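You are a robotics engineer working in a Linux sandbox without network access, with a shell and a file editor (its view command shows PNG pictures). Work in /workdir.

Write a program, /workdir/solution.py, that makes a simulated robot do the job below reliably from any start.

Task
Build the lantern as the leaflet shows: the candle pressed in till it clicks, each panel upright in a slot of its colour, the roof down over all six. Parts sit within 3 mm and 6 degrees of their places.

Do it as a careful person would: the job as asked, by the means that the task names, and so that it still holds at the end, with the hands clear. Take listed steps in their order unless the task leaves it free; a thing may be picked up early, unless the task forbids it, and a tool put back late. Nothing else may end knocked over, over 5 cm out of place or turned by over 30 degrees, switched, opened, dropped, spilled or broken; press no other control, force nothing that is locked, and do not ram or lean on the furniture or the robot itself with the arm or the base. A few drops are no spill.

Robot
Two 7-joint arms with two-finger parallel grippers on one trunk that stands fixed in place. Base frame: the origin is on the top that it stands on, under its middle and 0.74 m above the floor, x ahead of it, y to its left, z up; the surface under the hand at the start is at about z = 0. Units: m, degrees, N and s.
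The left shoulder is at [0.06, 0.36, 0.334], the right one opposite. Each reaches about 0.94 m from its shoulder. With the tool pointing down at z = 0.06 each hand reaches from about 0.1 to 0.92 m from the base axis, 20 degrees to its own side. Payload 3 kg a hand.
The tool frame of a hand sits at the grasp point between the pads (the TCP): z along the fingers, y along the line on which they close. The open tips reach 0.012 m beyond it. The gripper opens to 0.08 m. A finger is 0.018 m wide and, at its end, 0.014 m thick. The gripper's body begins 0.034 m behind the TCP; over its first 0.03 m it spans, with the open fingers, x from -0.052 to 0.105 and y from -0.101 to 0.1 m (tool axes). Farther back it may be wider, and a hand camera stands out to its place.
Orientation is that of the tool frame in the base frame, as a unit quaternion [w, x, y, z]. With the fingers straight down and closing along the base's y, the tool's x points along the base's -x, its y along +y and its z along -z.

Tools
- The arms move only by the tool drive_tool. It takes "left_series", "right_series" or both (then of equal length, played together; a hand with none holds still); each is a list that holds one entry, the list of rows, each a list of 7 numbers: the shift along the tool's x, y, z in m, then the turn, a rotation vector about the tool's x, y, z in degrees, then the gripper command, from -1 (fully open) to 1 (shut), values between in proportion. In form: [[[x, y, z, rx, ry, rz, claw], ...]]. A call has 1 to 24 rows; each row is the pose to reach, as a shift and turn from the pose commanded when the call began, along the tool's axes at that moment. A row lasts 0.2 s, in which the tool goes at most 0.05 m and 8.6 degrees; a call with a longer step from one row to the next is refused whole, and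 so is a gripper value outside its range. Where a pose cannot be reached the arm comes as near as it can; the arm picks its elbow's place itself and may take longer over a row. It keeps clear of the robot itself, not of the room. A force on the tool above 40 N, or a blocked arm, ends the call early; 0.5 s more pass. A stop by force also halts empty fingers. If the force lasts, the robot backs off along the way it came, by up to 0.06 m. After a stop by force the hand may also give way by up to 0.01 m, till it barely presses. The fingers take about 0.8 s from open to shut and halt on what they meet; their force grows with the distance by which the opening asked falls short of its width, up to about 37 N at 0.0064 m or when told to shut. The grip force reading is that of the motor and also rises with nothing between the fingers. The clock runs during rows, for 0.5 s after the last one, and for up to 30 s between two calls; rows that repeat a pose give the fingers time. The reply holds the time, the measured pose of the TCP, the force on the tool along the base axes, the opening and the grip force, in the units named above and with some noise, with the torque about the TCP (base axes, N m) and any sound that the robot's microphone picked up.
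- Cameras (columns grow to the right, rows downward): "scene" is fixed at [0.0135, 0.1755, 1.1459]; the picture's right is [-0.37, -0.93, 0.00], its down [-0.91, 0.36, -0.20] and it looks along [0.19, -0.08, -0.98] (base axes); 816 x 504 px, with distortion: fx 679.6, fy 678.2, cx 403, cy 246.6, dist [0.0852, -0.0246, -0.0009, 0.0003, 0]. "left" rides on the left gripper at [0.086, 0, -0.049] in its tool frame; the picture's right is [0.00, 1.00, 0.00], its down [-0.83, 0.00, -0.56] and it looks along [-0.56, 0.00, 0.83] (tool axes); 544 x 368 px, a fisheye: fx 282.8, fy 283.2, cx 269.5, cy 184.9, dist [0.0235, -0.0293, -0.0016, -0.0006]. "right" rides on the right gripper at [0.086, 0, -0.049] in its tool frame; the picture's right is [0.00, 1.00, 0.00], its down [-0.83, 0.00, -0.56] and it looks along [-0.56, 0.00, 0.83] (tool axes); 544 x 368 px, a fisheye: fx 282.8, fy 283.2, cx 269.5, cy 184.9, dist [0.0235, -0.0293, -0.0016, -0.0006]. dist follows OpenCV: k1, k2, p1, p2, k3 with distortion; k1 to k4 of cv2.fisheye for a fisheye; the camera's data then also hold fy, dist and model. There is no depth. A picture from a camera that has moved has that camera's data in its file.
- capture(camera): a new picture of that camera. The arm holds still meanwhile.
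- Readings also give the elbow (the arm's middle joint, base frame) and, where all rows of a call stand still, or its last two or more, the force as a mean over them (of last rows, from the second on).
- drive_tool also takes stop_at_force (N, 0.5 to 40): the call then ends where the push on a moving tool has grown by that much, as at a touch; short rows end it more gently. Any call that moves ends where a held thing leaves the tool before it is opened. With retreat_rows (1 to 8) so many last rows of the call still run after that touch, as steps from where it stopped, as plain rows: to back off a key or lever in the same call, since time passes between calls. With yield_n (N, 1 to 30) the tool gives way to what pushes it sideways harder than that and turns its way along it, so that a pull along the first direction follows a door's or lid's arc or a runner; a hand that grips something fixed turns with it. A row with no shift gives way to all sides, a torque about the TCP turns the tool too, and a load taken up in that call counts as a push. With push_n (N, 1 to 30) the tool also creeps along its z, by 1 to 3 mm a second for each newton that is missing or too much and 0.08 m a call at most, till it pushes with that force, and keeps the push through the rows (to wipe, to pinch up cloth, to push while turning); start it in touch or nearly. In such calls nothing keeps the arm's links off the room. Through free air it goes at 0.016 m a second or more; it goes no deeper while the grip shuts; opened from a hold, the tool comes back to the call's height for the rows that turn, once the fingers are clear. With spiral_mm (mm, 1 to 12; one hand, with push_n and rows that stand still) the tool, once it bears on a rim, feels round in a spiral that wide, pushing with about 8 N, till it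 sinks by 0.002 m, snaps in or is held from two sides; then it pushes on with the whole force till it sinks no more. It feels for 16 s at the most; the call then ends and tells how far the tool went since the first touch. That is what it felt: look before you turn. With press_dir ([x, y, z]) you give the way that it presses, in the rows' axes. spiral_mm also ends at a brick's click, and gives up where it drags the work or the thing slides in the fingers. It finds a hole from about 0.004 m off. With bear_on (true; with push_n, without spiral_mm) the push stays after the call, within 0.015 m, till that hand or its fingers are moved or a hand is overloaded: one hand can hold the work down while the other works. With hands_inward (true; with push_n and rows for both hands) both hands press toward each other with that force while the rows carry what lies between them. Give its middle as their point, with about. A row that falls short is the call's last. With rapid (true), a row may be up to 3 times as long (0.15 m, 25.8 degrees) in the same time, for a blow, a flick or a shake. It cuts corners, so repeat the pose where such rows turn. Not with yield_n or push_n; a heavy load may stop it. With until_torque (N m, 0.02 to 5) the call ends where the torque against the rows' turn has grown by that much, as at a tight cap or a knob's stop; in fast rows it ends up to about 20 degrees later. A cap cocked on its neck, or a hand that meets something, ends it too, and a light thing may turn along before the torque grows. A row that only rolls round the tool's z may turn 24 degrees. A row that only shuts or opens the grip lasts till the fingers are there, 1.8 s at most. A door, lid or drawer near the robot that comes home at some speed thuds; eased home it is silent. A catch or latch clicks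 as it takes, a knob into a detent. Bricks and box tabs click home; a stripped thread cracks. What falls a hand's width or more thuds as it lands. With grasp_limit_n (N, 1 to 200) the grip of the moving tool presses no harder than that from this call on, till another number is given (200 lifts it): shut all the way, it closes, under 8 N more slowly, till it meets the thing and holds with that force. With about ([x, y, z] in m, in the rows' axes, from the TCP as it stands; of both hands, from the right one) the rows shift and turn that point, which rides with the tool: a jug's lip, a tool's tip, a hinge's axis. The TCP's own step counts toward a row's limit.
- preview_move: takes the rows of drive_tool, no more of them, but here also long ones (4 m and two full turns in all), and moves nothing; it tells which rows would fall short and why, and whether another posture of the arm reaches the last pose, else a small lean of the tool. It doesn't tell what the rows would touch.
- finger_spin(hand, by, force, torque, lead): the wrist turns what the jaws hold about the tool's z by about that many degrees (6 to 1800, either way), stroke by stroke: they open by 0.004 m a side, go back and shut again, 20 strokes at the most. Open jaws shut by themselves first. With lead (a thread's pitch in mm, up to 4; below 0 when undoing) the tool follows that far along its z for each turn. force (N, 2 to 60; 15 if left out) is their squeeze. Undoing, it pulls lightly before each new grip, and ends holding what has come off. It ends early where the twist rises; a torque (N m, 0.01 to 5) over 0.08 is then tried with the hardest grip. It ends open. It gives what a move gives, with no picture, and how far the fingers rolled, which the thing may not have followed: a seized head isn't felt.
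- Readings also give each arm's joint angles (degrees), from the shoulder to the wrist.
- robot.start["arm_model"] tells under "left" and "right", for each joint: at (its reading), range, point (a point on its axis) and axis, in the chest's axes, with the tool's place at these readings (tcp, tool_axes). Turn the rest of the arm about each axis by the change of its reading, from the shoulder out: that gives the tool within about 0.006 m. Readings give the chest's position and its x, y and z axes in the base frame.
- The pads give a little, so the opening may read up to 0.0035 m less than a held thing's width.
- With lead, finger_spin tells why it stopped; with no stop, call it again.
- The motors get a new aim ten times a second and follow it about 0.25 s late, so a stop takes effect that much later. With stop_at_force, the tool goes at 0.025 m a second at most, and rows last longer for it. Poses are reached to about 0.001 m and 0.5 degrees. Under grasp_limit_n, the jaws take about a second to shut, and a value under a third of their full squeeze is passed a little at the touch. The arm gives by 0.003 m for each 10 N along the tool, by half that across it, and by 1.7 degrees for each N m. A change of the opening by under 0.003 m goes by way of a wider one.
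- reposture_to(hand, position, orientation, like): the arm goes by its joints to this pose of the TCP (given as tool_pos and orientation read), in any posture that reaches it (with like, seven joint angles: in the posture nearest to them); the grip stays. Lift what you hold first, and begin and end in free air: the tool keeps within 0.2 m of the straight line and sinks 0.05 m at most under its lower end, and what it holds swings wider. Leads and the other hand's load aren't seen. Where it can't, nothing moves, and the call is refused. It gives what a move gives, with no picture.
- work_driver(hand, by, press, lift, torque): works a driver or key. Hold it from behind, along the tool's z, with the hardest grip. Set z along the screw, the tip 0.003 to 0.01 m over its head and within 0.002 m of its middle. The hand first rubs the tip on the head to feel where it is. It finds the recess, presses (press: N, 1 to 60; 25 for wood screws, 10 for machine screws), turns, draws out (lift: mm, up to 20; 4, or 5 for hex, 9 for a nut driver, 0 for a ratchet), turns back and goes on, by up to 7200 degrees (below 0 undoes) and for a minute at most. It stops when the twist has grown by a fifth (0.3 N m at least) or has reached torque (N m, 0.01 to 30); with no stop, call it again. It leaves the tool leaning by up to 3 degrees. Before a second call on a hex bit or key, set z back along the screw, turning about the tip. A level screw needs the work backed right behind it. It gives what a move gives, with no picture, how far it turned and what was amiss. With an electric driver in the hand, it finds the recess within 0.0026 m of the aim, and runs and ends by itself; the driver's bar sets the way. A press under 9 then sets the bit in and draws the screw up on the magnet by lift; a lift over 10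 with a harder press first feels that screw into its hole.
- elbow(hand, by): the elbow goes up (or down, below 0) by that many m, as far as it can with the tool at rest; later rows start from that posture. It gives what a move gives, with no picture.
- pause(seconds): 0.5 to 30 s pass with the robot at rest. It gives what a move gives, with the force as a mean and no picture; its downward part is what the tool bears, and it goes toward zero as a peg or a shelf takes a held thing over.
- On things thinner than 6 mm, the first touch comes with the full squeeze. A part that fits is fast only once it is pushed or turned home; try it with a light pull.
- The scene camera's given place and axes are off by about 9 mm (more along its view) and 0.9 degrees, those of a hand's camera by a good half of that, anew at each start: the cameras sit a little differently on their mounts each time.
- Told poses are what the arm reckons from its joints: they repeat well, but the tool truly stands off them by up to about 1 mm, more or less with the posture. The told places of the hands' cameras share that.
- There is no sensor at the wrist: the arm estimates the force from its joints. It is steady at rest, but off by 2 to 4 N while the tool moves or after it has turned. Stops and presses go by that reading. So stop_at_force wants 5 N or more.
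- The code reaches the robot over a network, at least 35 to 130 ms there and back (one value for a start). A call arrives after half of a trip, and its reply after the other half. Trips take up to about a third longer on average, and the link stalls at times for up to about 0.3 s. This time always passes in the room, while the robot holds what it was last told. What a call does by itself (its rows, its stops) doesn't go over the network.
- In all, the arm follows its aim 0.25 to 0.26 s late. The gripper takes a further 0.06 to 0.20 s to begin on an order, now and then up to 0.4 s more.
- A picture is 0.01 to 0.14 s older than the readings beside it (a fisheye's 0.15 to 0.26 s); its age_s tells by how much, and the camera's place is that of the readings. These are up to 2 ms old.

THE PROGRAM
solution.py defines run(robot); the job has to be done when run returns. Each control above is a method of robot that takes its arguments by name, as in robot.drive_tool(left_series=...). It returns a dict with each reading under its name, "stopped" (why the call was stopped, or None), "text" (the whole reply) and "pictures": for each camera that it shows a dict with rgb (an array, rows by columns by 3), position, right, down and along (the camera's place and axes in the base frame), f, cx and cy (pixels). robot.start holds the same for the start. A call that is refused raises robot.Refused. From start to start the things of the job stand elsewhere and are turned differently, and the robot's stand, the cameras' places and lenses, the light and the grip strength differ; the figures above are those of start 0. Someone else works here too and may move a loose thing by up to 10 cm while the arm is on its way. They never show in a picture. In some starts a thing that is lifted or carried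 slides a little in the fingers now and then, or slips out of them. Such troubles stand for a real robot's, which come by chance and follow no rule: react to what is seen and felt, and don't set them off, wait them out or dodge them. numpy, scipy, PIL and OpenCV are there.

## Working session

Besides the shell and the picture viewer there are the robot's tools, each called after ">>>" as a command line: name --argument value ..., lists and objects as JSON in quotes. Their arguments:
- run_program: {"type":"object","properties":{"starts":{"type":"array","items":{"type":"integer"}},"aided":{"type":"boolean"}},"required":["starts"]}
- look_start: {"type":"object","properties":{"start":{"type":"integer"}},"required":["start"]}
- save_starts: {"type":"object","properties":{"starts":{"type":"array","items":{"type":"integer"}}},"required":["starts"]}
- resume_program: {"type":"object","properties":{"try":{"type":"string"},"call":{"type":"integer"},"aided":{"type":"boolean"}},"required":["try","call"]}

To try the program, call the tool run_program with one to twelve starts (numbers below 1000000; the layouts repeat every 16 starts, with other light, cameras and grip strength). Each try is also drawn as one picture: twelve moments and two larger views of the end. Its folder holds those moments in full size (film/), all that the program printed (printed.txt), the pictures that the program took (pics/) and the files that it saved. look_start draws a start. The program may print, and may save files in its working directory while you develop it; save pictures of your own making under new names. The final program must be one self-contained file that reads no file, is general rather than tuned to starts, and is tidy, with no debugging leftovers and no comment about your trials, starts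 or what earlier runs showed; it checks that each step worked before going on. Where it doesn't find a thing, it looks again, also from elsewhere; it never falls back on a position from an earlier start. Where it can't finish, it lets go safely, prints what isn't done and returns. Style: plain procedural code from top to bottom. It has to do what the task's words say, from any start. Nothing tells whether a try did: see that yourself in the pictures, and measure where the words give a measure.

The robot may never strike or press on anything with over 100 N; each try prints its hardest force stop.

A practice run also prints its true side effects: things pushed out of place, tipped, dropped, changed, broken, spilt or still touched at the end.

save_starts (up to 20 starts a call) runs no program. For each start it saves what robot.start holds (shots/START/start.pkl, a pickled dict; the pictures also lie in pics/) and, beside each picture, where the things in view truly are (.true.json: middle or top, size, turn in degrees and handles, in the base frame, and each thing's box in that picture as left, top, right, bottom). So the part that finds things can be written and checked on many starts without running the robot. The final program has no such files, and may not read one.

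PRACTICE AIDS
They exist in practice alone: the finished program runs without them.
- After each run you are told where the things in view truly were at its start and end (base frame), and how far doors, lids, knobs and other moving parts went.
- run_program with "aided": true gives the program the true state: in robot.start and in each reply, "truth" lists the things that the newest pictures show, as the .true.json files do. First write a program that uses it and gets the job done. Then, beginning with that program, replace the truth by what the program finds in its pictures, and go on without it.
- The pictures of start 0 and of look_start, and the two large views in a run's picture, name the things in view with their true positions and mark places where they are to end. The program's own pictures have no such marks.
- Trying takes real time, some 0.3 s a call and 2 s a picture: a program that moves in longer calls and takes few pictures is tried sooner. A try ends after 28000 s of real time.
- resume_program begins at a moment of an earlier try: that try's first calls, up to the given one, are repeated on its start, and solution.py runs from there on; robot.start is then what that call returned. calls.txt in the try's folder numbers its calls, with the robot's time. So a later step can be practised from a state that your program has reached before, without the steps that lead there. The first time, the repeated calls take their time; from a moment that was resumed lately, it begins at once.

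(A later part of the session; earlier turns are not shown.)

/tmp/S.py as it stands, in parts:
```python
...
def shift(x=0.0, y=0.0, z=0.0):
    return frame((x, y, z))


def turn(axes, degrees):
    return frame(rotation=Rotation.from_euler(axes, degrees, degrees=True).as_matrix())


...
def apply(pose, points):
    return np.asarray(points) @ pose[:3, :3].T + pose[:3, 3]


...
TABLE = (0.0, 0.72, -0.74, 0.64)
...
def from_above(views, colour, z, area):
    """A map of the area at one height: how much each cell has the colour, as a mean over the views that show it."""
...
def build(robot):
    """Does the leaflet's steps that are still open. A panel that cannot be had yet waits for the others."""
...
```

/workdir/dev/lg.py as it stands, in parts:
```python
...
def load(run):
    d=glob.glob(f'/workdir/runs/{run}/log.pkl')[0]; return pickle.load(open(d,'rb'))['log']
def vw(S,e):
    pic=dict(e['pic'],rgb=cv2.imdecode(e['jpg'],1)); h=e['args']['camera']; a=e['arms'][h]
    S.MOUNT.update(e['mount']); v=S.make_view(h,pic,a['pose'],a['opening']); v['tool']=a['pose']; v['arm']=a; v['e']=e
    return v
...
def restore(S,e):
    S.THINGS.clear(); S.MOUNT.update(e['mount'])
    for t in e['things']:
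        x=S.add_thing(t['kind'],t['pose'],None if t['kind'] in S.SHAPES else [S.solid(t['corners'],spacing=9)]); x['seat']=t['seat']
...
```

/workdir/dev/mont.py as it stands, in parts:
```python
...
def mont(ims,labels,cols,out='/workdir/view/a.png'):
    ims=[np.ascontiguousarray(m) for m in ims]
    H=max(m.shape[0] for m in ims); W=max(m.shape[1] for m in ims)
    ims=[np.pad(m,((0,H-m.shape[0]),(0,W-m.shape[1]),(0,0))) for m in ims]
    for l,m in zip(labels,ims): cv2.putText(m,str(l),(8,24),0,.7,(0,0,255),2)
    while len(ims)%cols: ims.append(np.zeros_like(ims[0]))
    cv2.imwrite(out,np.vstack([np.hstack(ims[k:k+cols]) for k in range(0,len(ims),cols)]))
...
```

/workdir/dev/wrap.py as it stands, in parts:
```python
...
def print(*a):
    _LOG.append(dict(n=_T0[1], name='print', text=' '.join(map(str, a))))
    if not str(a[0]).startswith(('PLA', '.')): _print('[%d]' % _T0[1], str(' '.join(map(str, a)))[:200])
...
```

```bash
cd /workdir/dev; python - <<'E'
from lg import *
L=load('018_start0')
for e in L:
    if e['n'] in (87,89,90,126,127) and e['name']=='drive_tool': print(e['n'],{k:v for k,v in e['args'].items() if 'series' not in k},np.round(e['args']['right_series'][0],4).tolist()[-4:],e['reply']['right_joint angles'],e['reply']['right_torque'],e['reply']['right_ft_force'],e['reply']['right_tool_pos'])
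    if e['n']==90 and e['name']=='drive_tool': print(e['reply']['text'])
E
python lg.py 018_start9 205 222 | cut -c1-250;  python lg.py 018_start9 240 294 | grep -v "repos\|capture\|'green'\|'pink'\|'orange'\|holder" | cut -c1-300
```

```text
87 {'stop_at_force': 15} [[-0.0002, 0.0002, 0.0628, 0.0, -0.0, 0.0561, 1.0], [-0.0003, 0.0003, 0.0942, 0.0, -0.0, 0.0841, 1.0], [-0.0003, 0.0003, 0.0942, 0.0, -0.0, 0.0841, 1.0], [-0.0003, 0.0003, 0.0942, 0.0, -0.0, 0.0841, 1.0]] [47.3, 11.3, -2.0, 134.1, 0.8, 34.6, -17.7] [-0.04, -0.15, 0.08] [0.0, 0.8, 2.8] [0.4237, 0.0071, 0.1516]
89 {'stop_at_force': 15} [[-0.0006, 0.0138, 0.0056, 0.0511, -0.8873, -0.0803, 1.0], [-0.0011, 0.0277, 0.0113, 0.1023, -1.7745, -0.1605, 1.0]] [49.1, 11.6, -0.7, 136.5, 0.5, 30.2, -14.3] [-0.16, 0.32, 0.08] [2.1, -0.2, -1.4] [0.3997, 0.0221, 0.1403]
90 {'stop_at_force': 10} [[0.0013, -0.0005, 0.0089, -0.3417, -0.1657, -0.3109, 1.0], [0.0013, -0.0005, 0.0089, -0.3417, -0.1657, -0.3109, 1.0], [0.0013, -0.0005, 0.0089, -0.3417, -0.1657, -0.3109, 1.0]] [48.9, 12.0, -0.6, 136.8, 0.8, 29.4, -14.7] [0.29, -0.18, 0.01] [-1.2, -0.8, -0.7] [0.3993, 0.0209, 0.1361]
clock: 179.2
left_tool_pos: [0.262, 0.7811, 0.2763]
left_orientation: [0.088, -0.157, 0.951, -0.252]
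left_ft_force: [-0.4, -0.9, 1.4]
left_torque: [0.23, 0.02, 0.01]
left_opening: 0.0498
left_gripper_force: 0.0
left_joint angles: [25.0, -25.3, -92.3, 124.0, -0.3, 73.8, -44.5]
left_elbow: [-0.0302, 0.4931, 0.618]
right_tool_pos: [0.3993, 0.0209, 0.1361]
right_orientation: [0.014, -0.517, 0.856, 0.007]
right_ft_force: [-1.2, -0.8, -0.7]
right_torque: [0.29, -0.18, 0.01]
right_opening: 0.0032
right_gripper_force: 37.0
right_joint angles: [48.9, 12.0, -0.6, 136.8, 0.8, 29.4, -14.7]
right_elbow: [0.1571, -0.2498, 0.6259]
right joints allow a turn about the tool's z of: [140.0, -230.0]
chest position: [0.0, 0.0, 0.3342]
chest axes: [[1.0, 0.0, 0.0], [0.0, 1.0, 0.0], [0.0, 0.0, 1.0]]
stopped in row 2 (right hand): the force on the tool changed by as much as was asked; the commanded pose now lies on the row's line, as far along as the tool got
126 {'stop_at_force': 15} [[0.0002, 0.0129, 0.0074, 0.0827, -0.0683, 0.2741, 1.0], [0.0003, 0.0258, 0.0148, 0.1654, -0.1366, 0.5481, 1.0]] [48.2, 11.3, 0.0, 137.0, 1.1, 29.6, -15.1] [0.05, -0.11, -0.01] [-2.4, -0.3, 2.6] [0.3996, 0.0209, 0.141]
127 {'stop_at_force': 10} [[0.0003, -0.0002, 0.0096, 0.1744, 0.2745, -0.0229, 1.0], [0.0003, -0.0002, 0.0096, 0.1744, 0.2745, -0.0229, 1.0], [0.0003, -0.0002, 0.0096, 0.1744, 0.2745, -0.0229, 1.0]] [48.1, 11.9, 0.1, 137.1, 1.0, 28.8, -15.0] [0.13, -0.06, 0.0] [2.2, -1.0, -0.3] [0.4001, 0.0207, 0.1362]
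205 drive l [0.3506, 0.2609, 0.1366] F [-0.7, -0.2, -0.9] op 0.0036 t 390.3  
206 drive l [0.377, 0.2682, 0.2477] F [0.1, -0.1, 0.2] op 0.0036 t 392.0  
207 repos l [0.4781, 0.0788, 0.2906] F [-2.7, -1.5, 0.8] op 0.0036 t 394.7  
208 repos l [0.4685, -0.1678, 0.3472] F [-3.1, 0.0, 2.5] op 0.0036 t 396.7  
209 repos l [0.1542, -0.1462, 0.2463] F [-1.9, 0.0, -0.4] op 0.0036 t 398.7  
210 drive l [0.1531, -0.1467, 0.1525] F [0.8, -0.5, 1.3] op 0.0036 t 403.5  
211 capture left
211    fit ['green'] [ 152.9 -147.3   51. ] 96.9 d [0.  0.3 0. ] [ 0.1 -0.   0. ] [0.93]
211    >> .held green [ 0.0007  0.0003 -0.0008] 0.30765537137829635 0.9992523799339927
211    fit ['base'] [ 233.9 -136.4   -0. ] 156.8 d [-0.2 -0.7  0. ] [-0. -0.  0.] [0.75]
212 drive l [0.1832, -0.1433, 0.1385] F [-0.7, 1.2, -1.3] op 0.0036 t 405.6  
213 drive l [0.1818, -0.1421, 0.1292] F [0.9, -0.9, 0.1] op 0.0036 t 407.0  
214 drive l [0.1819, -0.1432, 0.108] F [0.3, -0.1, 1.4] op 0.0036 t 409.6 stopped in row 10 (left hand): the force on the tool changed by as much as was asked; the commanded pose now lies on the row's line, as far along as the tool got stopped in row
215 capture left
215    fit ['base'] [ 233.8 -136.5   -0. ] 156.6 d [0.1 0.2 0. ] [-0.  -0.  -0.2] [0.81]
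216 drive l [0.1818, -0.1432, 0.108] F [0.3, 0.3, 0.1] op 0.0156 t 411.3  
217 drive l [0.1828, -0.1424, 0.1376] F [0.6, -1.3, 0.7] op 0.0156 t 412.5  
218 drive l [0.1546, -0.1462, 0.1538] F [-0.5, 0.6, -0.4] op 0.0156 t 413.7  
219 capture left
219    fit ['green'] [ 182.  -143.3    6. ] 96.4 d [-0.8  0.   0. ] [ 0.  -0.  -0.2] [0.64]
220 drive l [0.1544, -0.1456, 0.1702] F [-0.4, -0.6, -0.7] op 0.0156 t 414.7  
220    >> PLAN roof [ 0.351 -0.458] left inf
220    >> neither hand can get the roof
221 drive l [0.1541, -0.1458, 0.3195] F [0.0, -0.3, -1.3] op 0.0156 t 419.1  
222 drive r [0.2917, -0.7817, 0.32] F [2.6, -0.8, -2.9] op 0.0156 t 420.4  
241    fit ['base'] [ 235.  -137.1    0. ] 156.7 d [-1.4  0.6  0. ] [0.  0.  0.7] [0.   0.5  0.23 0.61 0.61 0.64]
241    fit ['roof'] [ 350.2 -457.9   -0. ] 42.9 d [-2.6  0.1 -0. ] [-0.   0.  -5.1] [0.   0.   0.52 1.   0.99 0.93]
241    >> PLAN roof [ 0.35  -0.458] right 1.6
242 drive r [0.3001, 0.04, 0.36] F [3.4, -1.0, -3.2] op 0.0459 t 456.1  
245 drive r [0.3501, -0.4581, 0.0995] F [-0.4, -0.6, 0.5] op 0.0459 t 467.1  
246    fit ['roof'] [ 351.1 -458.5   -0. ] 42.8 d [ 0.3 -1.   0. ] [ 0.  0. -0.] [0.75]
247 drive r [0.3513, -0.4583, 0.0847] F [-0.1, -0.1, -0.3] op 0.0459 t 469.5  
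248 drive r [0.3506, -0.4594, 0.0541] F [0.0, -0.3, 1.7] op 0.0459 t 471.7  
249 drive r [0.3516, -0.4595, 0.0561] F [0.2, 0.2, 6.3] op 0.0213 t 472.9  
250 drive r [0.3494, -0.4584, 0.0822] F [-0.4, 0.0, -2.3] op 0.0213 t 474.2  
251 drive r [0.3517, -0.457, 0.1993] F [0.0, 0.1, -1.3] op 0.0 t 475.8  heard: thud
251    >> the roof slipped out of the fingers
252 drive l [0.2289, 0.7778, 0.293] F [-3.8, -1.4, 3.1] op 0.0801 t 476.6 stopped in row 1 (right hand): the held thing left the tool; the commanded pose is now the measured one stopped in row 1 (right hand): the held thing left the tool; the commanded pose is now the measured one
253 drive r [0.3516, -0.4571, 0.32] F [0.1, -0.6, -2.3] op 0.0 t 478.2  
264 drive r [0.2296, -0.7778, 0.2917] F [0.3, -0.4, 1.0] op 0.0801 t 493.9  
274    fit ['base'] [ 234.4 -137.     0. ] 156.4 d [-0.8  0.7  0. ] [-0.  -0.   0.4] [0.61 0.61 0.62 0.67 0.68 0.6 ]
274    fit ['roof'] [ 354.1 -462.7    0. ] 35.9 d [-0.6 -5.1  0. ] [-0.  -0.   5.9] [0.   1.   0.98 1.   0.98 0.96]
274    >> PLAN roof [ 0.354 -0.463] left inf
274    >> neither hand can get the roof
275 drive l [0.2296, 0.7778, 0.3204] F [-2.8, -0.3, 2.5] op 0.0801 t 517.5  
293    fit ['base'] [ 235.  -136.7    0. ] 156.5 d [-3.  -0.6  0. ] [-0.  -0.   0.5] [0.   0.46 0.31 0.65 0.63 0.61]
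293    fit ['roof'] [ 354.  -462.5    0. ] 35.9 d [-0.5 -4.9  0. ] [-0.   0.   5.9] [0.   0.   0.91 1.   0.99 0.95]
293    >> PLAN roof [ 0.354 -0.462] left inf
293    >> neither hand can get the roof
294 drive l [0.2291, 0.7771, 0.3198] F [-2.6, 0.6, 3.9] op 0.0801 t 553.6  
```

View /workdir/runs/018_start0/film.png

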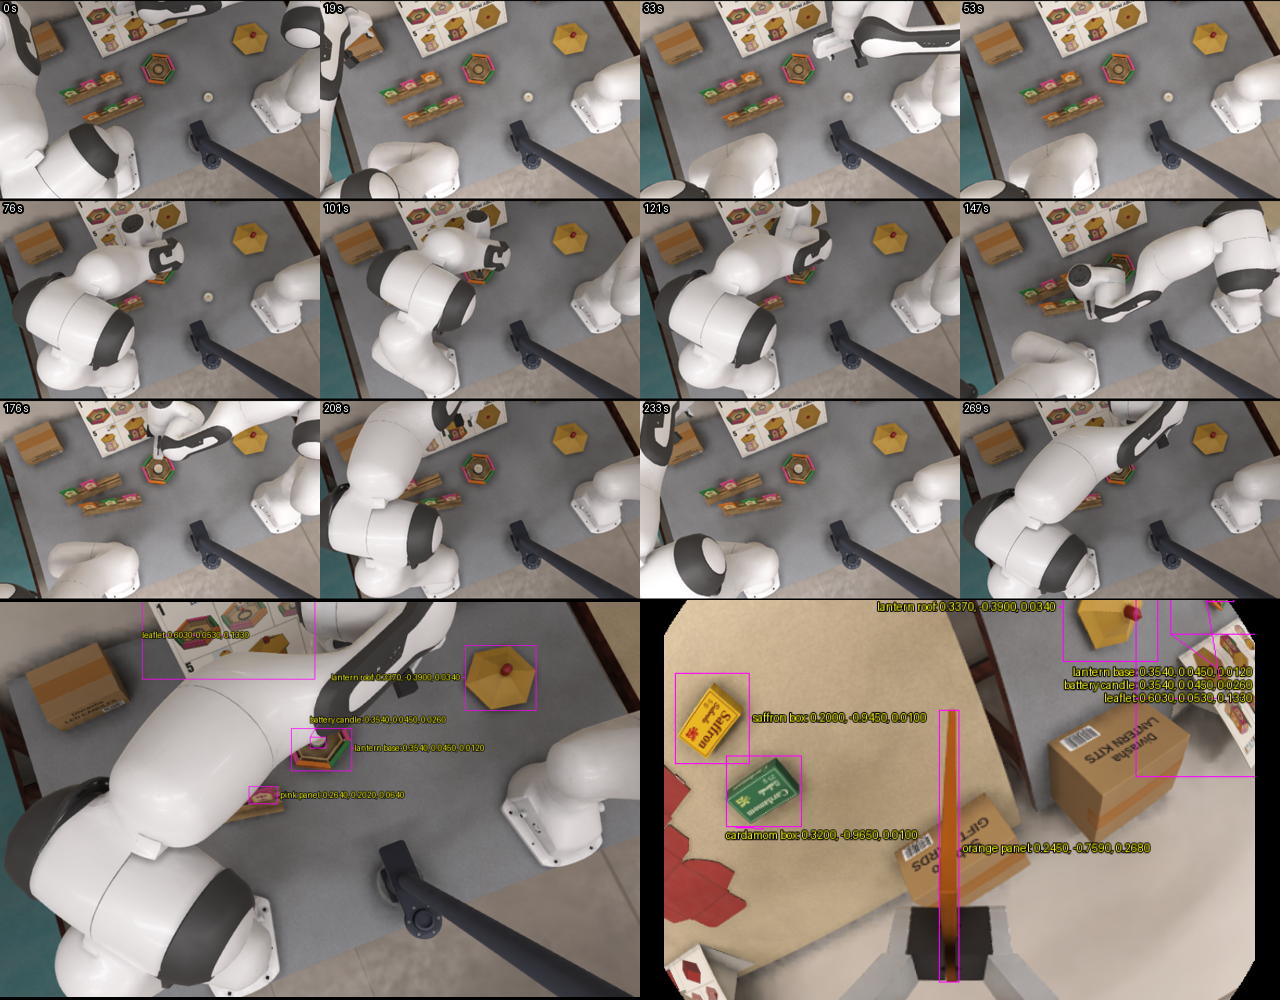

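```bash
cd /workdir/dev; cat > tr.py <<'E'
# truth changes of things over a run's captures
from lg import *
L=load(sys.argv[1]); key=sys.argv[2]; seen=[]
for e in L:
    if e['name']=='capture':
        for t in e['reply'].get('truth',[]):
            if key in t['name']:
                k=(t['name'],tuple(t['centre']),t['yaw'],t.get('tilt'))
                if k not in seen: seen.append(k); print(e['n'],*k)
E
python tr.py 018_start8 holder; python tr.py 018_start4 holder; cat > top.py <<'E'
from lg import *
S=build(); ims=[]; lab=[]
for a in sys.argv[1:]:
    run,n=a.split(':'); L=load(run); e=[e for e in L if e['name']=='capture' and e['n']>=int(n)][0]; restore(S,e)
    im=np.full((400,760,3),255,np.uint8); P=lambda p:np.stack([380-p[:,1]*500,380-p[:,0]*500],1).astype(np.int32)
    for t in S.THINGS:
        if t['kind']!='unknown': cv2.polylines(im,[cv2.convexHull(P(S.apply(t['pose'],t['hull']['corners'])))],True,(0,0,255) if t['kind']=='carton' else (0,0,0))
    T={}
    for x in L:
        if x['name']=='capture':
            for t in x['reply'].get('truth',[]):
                if 'carton' in t['name']: T[t['name']]=t
    for t in T.values(): cv2.polylines(im,[P(S.apply(S.shift(*t['centre'])@S.turn('z',t['yaw']),np.array([[1,1,0],[1,-1,0],[-1,-1,0],[-1,1,0]])*t['size']/2))],True,(0,160,0))
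    ims.append(im); lab.append(a)
mont(ims,lab,2)
E
python top.py 018_start9:210 018_start9:280 018_start4:210 018_start8:100
```

```text
5 panel holder (0.358, 0.17, 0.012) -83.0 0
7 panel holder (0.235, 0.124, 0.012) -80.0 0
88 panel holder (0.234, 0.123, 0.012) -81.0 0
134 panel holder (0.23, 0.122, 0.012) -90.0 0
178 panel holder (0.358, 0.17, 0.012) -82.0 0
206 panel holder (0.359, 0.17, 0.012) -82.0 0
6 panel holder (0.267, 0.298, 0.012) -114.0 0
6 panel holder (0.416, 0.227, 0.012) -79.0 0
89 panel holder (0.414, 0.227, 0.012) -78.0 0
183 panel holder (0.418, 0.227, 0.012) -70.0 0
```

View /workdir/view/a.png

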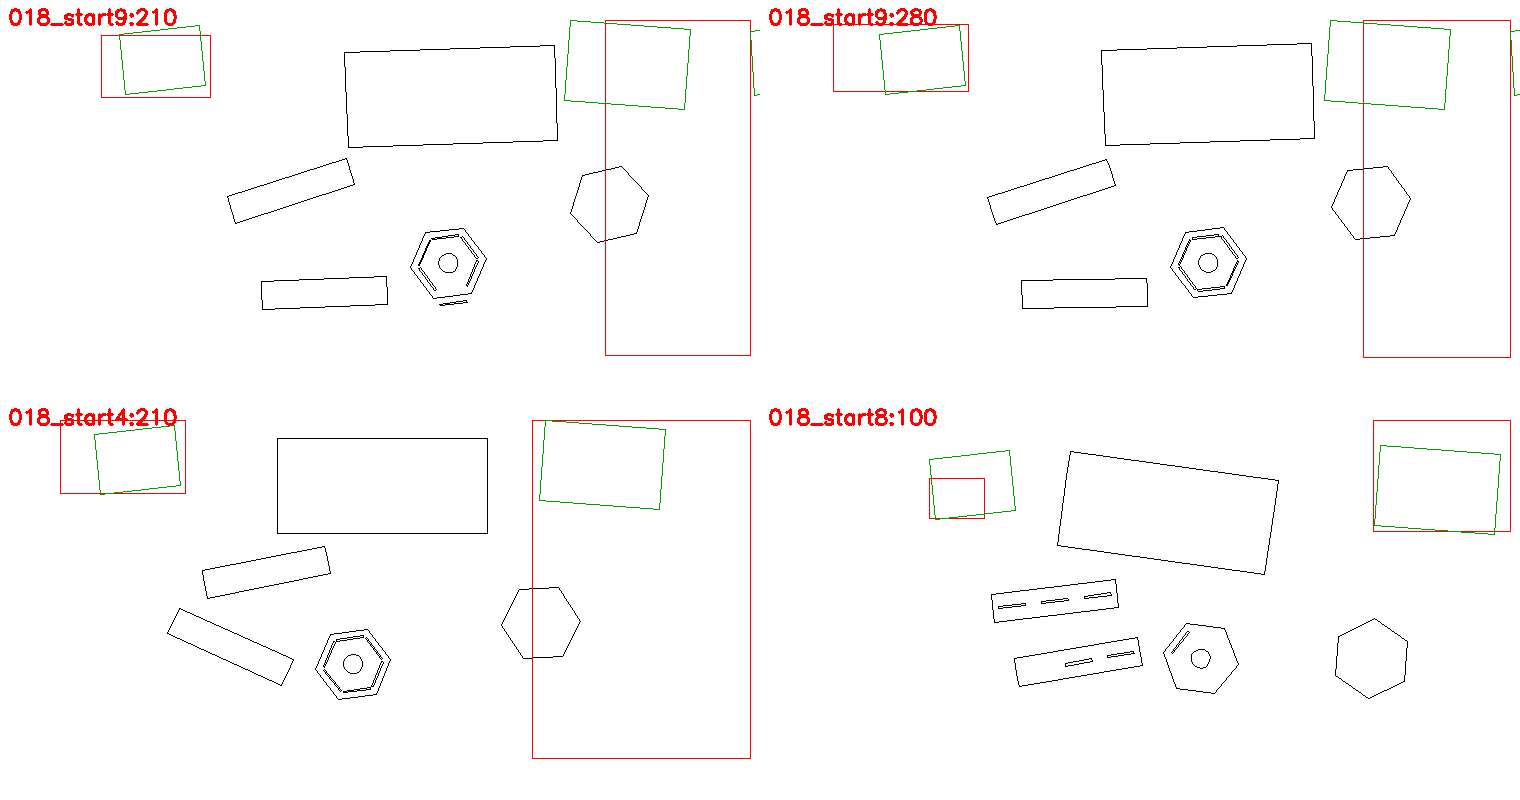

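```bash
cd /workdir/dev; cat > /tmp/c5.py <<'E'
import sys; sys.path.insert(0,'/workdir/dev')
from lg import *
S=build(); ims=[];lab=[]
for run in ('018_start9','018_start4','018_start8','018_start0','018_start5','018_start15','016_start10','016_start7','016_start6'):
    L=load(run); C=[e for e in L if e['name']=='capture'][:6]; V=[vw(S,e) for e in C]
    m=S.from_above(V,'wood',0.008,S.TABLE); x,y=np.meshgrid(np.arange(*S.TABLE[:2],.002),np.arange(*S.TABLE[2:],.002),indexing='ij')
    b=cv2.morphologyEx(cv2.morphologyEx((m>.5).astype(np.uint8),cv2.MORPH_CLOSE,np.ones((9,9))),cv2.MORPH_OPEN,np.ones((36,36)))
    im=np.dstack([m*255,m*255,np.maximum(m,b)*255]).astype(np.uint8); im[b>0,0]=0
    ims.append(cv2.resize(im[::-1,::-1],None,fx=.8,fy=.8)); lab.append(run)
mont(ims,lab,3)
E
python /tmp/c5.py; python lg.py 018_start8 96 134 | cut -c1-170 | grep -v capture
```

```text
96    fit ['orange'] [275.3 -79.8   6. ] 141.0 d [ 0.5 -0.3  0. ] [-0.1 -0.  -0.4] [0.63]
97 drive r [0.293, -0.0577, 0.1695] F [1.0, 2.5, -6.0] op 0.0156 t 191.5  
97    >> PLAN pink [0.251 0.039] left 0.8
98 drive l [0.291, 0.7817, 0.2576] F [-0.9, -0.9, 0.4] op 0.024 t 193.9  
99 repos r [0.4393, -0.1986, 0.2712] F [-0.2, 3.1, -1.5] op 0.0156 t 195.6  
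100 repos r [0.228, -0.7779, 0.2923] F [1.0, 1.8, -0.2] op 0.0156 t 197.9  
101 repos l [0.503, 0.3656, 0.3213] F [-1.0, 0.3, 0.0] op 0.024 t 200.3  
102 repos l [0.2777, 0.0429, 0.2456] F [1.5, 1.3, -0.8] op 0.024 t 202.6  
103 drive l [0.2789, 0.0443, 0.1522] F [-0.5, -1.4, 0.1] op 0.024 t 207.3  
104    fit ['pink'] [248.9  37.8   6. ] 99.5 d [-0.7  2.3  0. ] [-0.1  0.  -0. ] [0.72]
105 drive l [0.2483, 0.0377, 0.1376] F [0.4, 0.6, 0.6] op 0.024 t 209.6  
106 drive l [0.2485, 0.0375, 0.1064] F [-0.5, -0.3, 0.1] op 0.024 t 211.8  
107 drive l [0.2485, 0.0375, 0.1064] F [-0.5, -0.5, 0.0] op 0.0036 t 212.9  
108 drive l [0.2481, 0.0377, 0.1376] F [-0.4, -0.6, -0.7] op 0.0036 t 214.3  
109 drive l [0.2765, 0.0427, 0.2459] F [-0.6, 0.5, -0.4] op 0.0036 t 215.9  
110 repos r [0.2913, -0.7814, 0.2573] F [0.4, 1.5, -2.5] op 0.0156 t 218.1  
111 repos l [0.3221, -0.1336, 0.2458] F [-0.8, 0.1, -0.6] op 0.0036 t 219.8  
112 drive l [0.3224, -0.133, 0.1523] F [0.4, 0.3, -0.9] op 0.0036 t 224.5  
113    fit ['pink'] [ 322.7 -132.9   51.3] 81.2 d [ 0.  -0.4  0. ] [-0.2 -0.  -0. ] [0.92]
113    >> .held pink [ 0.0008 -0.0004 -0.0004] 0.48455691473768503 0.9999999999999998
113    fit ['base'] [ 243.5 -120.6   -0. ] 81.4 d [ 0.7 -0.5 -0. ] [-0. -0.  0.] [0.65]
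114 drive l [0.2952, -0.1279, 0.1372] F [-0.1, 0.0, 0.1] op 0.0036 t 226.5  
115 drive l [0.2949, -0.1286, 0.1285] F [0.4, 0.3, 1.2] op 0.0036 t 227.8  
116 drive l [0.2954, -0.1287, 0.1066] F [0.3, -0.3, 0.9] op 0.0036 t 230.6 stopped in row 11 (left hand): the force on the tool changed by as much as was asked; the comma
117    fit ['base'] [ 243.  -120.6   -0. ] 81.6 d [-0.1  0.4  0. ] [-0.  -0.   0.1] [0.6]
118 drive l [0.2949, -0.1286, 0.1065] F [-0.2, -0.5, -0.2] op 0.0156 t 232.2  
119 drive l [0.2947, -0.1281, 0.1375] F [0.0, 0.1, -1.4] op 0.0156 t 233.4  
120 drive l [0.323, -0.1328, 0.1523] F [-0.8, -0.9, -1.1] op 0.0156 t 234.6  
121    fit ['pink'] [ 294.3 -128.4    6. ] 81.9 d [-0.2  0.4  0. ] [-0.1  0.   0.3] [0.66]
122 drive l [0.3223, -0.1319, 0.1696] F [0.1, -0.8, -1.3] op 0.0156 t 235.4  
122    >> PLAN green [0.233 0.123] left 3.3
123 drive l [0.3225, -0.132, 0.1695] F [0.0, -0.7, -0.5] op 0.0238 t 237.6  
124 repos l [0.2632, 0.1283, 0.2462] F [0.2, -0.9, 0.1] op 0.0238 t 239.8  
125 drive l [0.2627, 0.1282, 0.1524] F [0.8, 1.1, -0.9] op 0.0238 t 244.5  
126    fit ['green'] [231.  124.1   6.1] 90.2 d [ 1.8  1.9 -0. ] [ -1.4   0.  -10.8] [0.53]
127 drive l [0.2316, 0.1246, 0.1377] F [-1.0, 1.1, 0.5] op 0.0238 t 246.8  
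128 drive l [0.2306, 0.1243, 0.1079] F [0.0, 0.4, 0.1] op 0.0238 t 249.0  
129 drive l [0.2305, 0.1243, 0.1079] F [0.1, 0.9, -0.3] op 0.0036 t 250.1  
130 drive l [0.2308, 0.1243, 0.1378] F [-1.0, 0.4, -1.5] op 0.0036 t 251.3  
131 drive l [0.2591, 0.1245, 0.2462] F [-0.1, -0.1, -0.4] op 0.0036 t 252.9  
132 repos l [0.2727, -0.1953, 0.2467] F [0.6, 0.5, -0.8] op 0.0036 t 255.1  
133 drive l [0.2721, -0.1944, 0.1524] F [-0.8, -0.5, 1.3] op 0.0036 t 259.8  
134    fit ['green'] [ 272.1 -194.4   50.9] 21.6 d [-0.   0.3  0. ] [-0.1  0.  -0. ] [0.91]
134    >> .held green [-0.0012  0.0003  0.0013] 0.5515091751785596 0.9920475800832111
134    fit ['base'] [ 243.6 -120.8   -0. ] 81.6 d [-0.1 -0.6 -0. ] [ 0.  -0.   0.1] [0.58]
```

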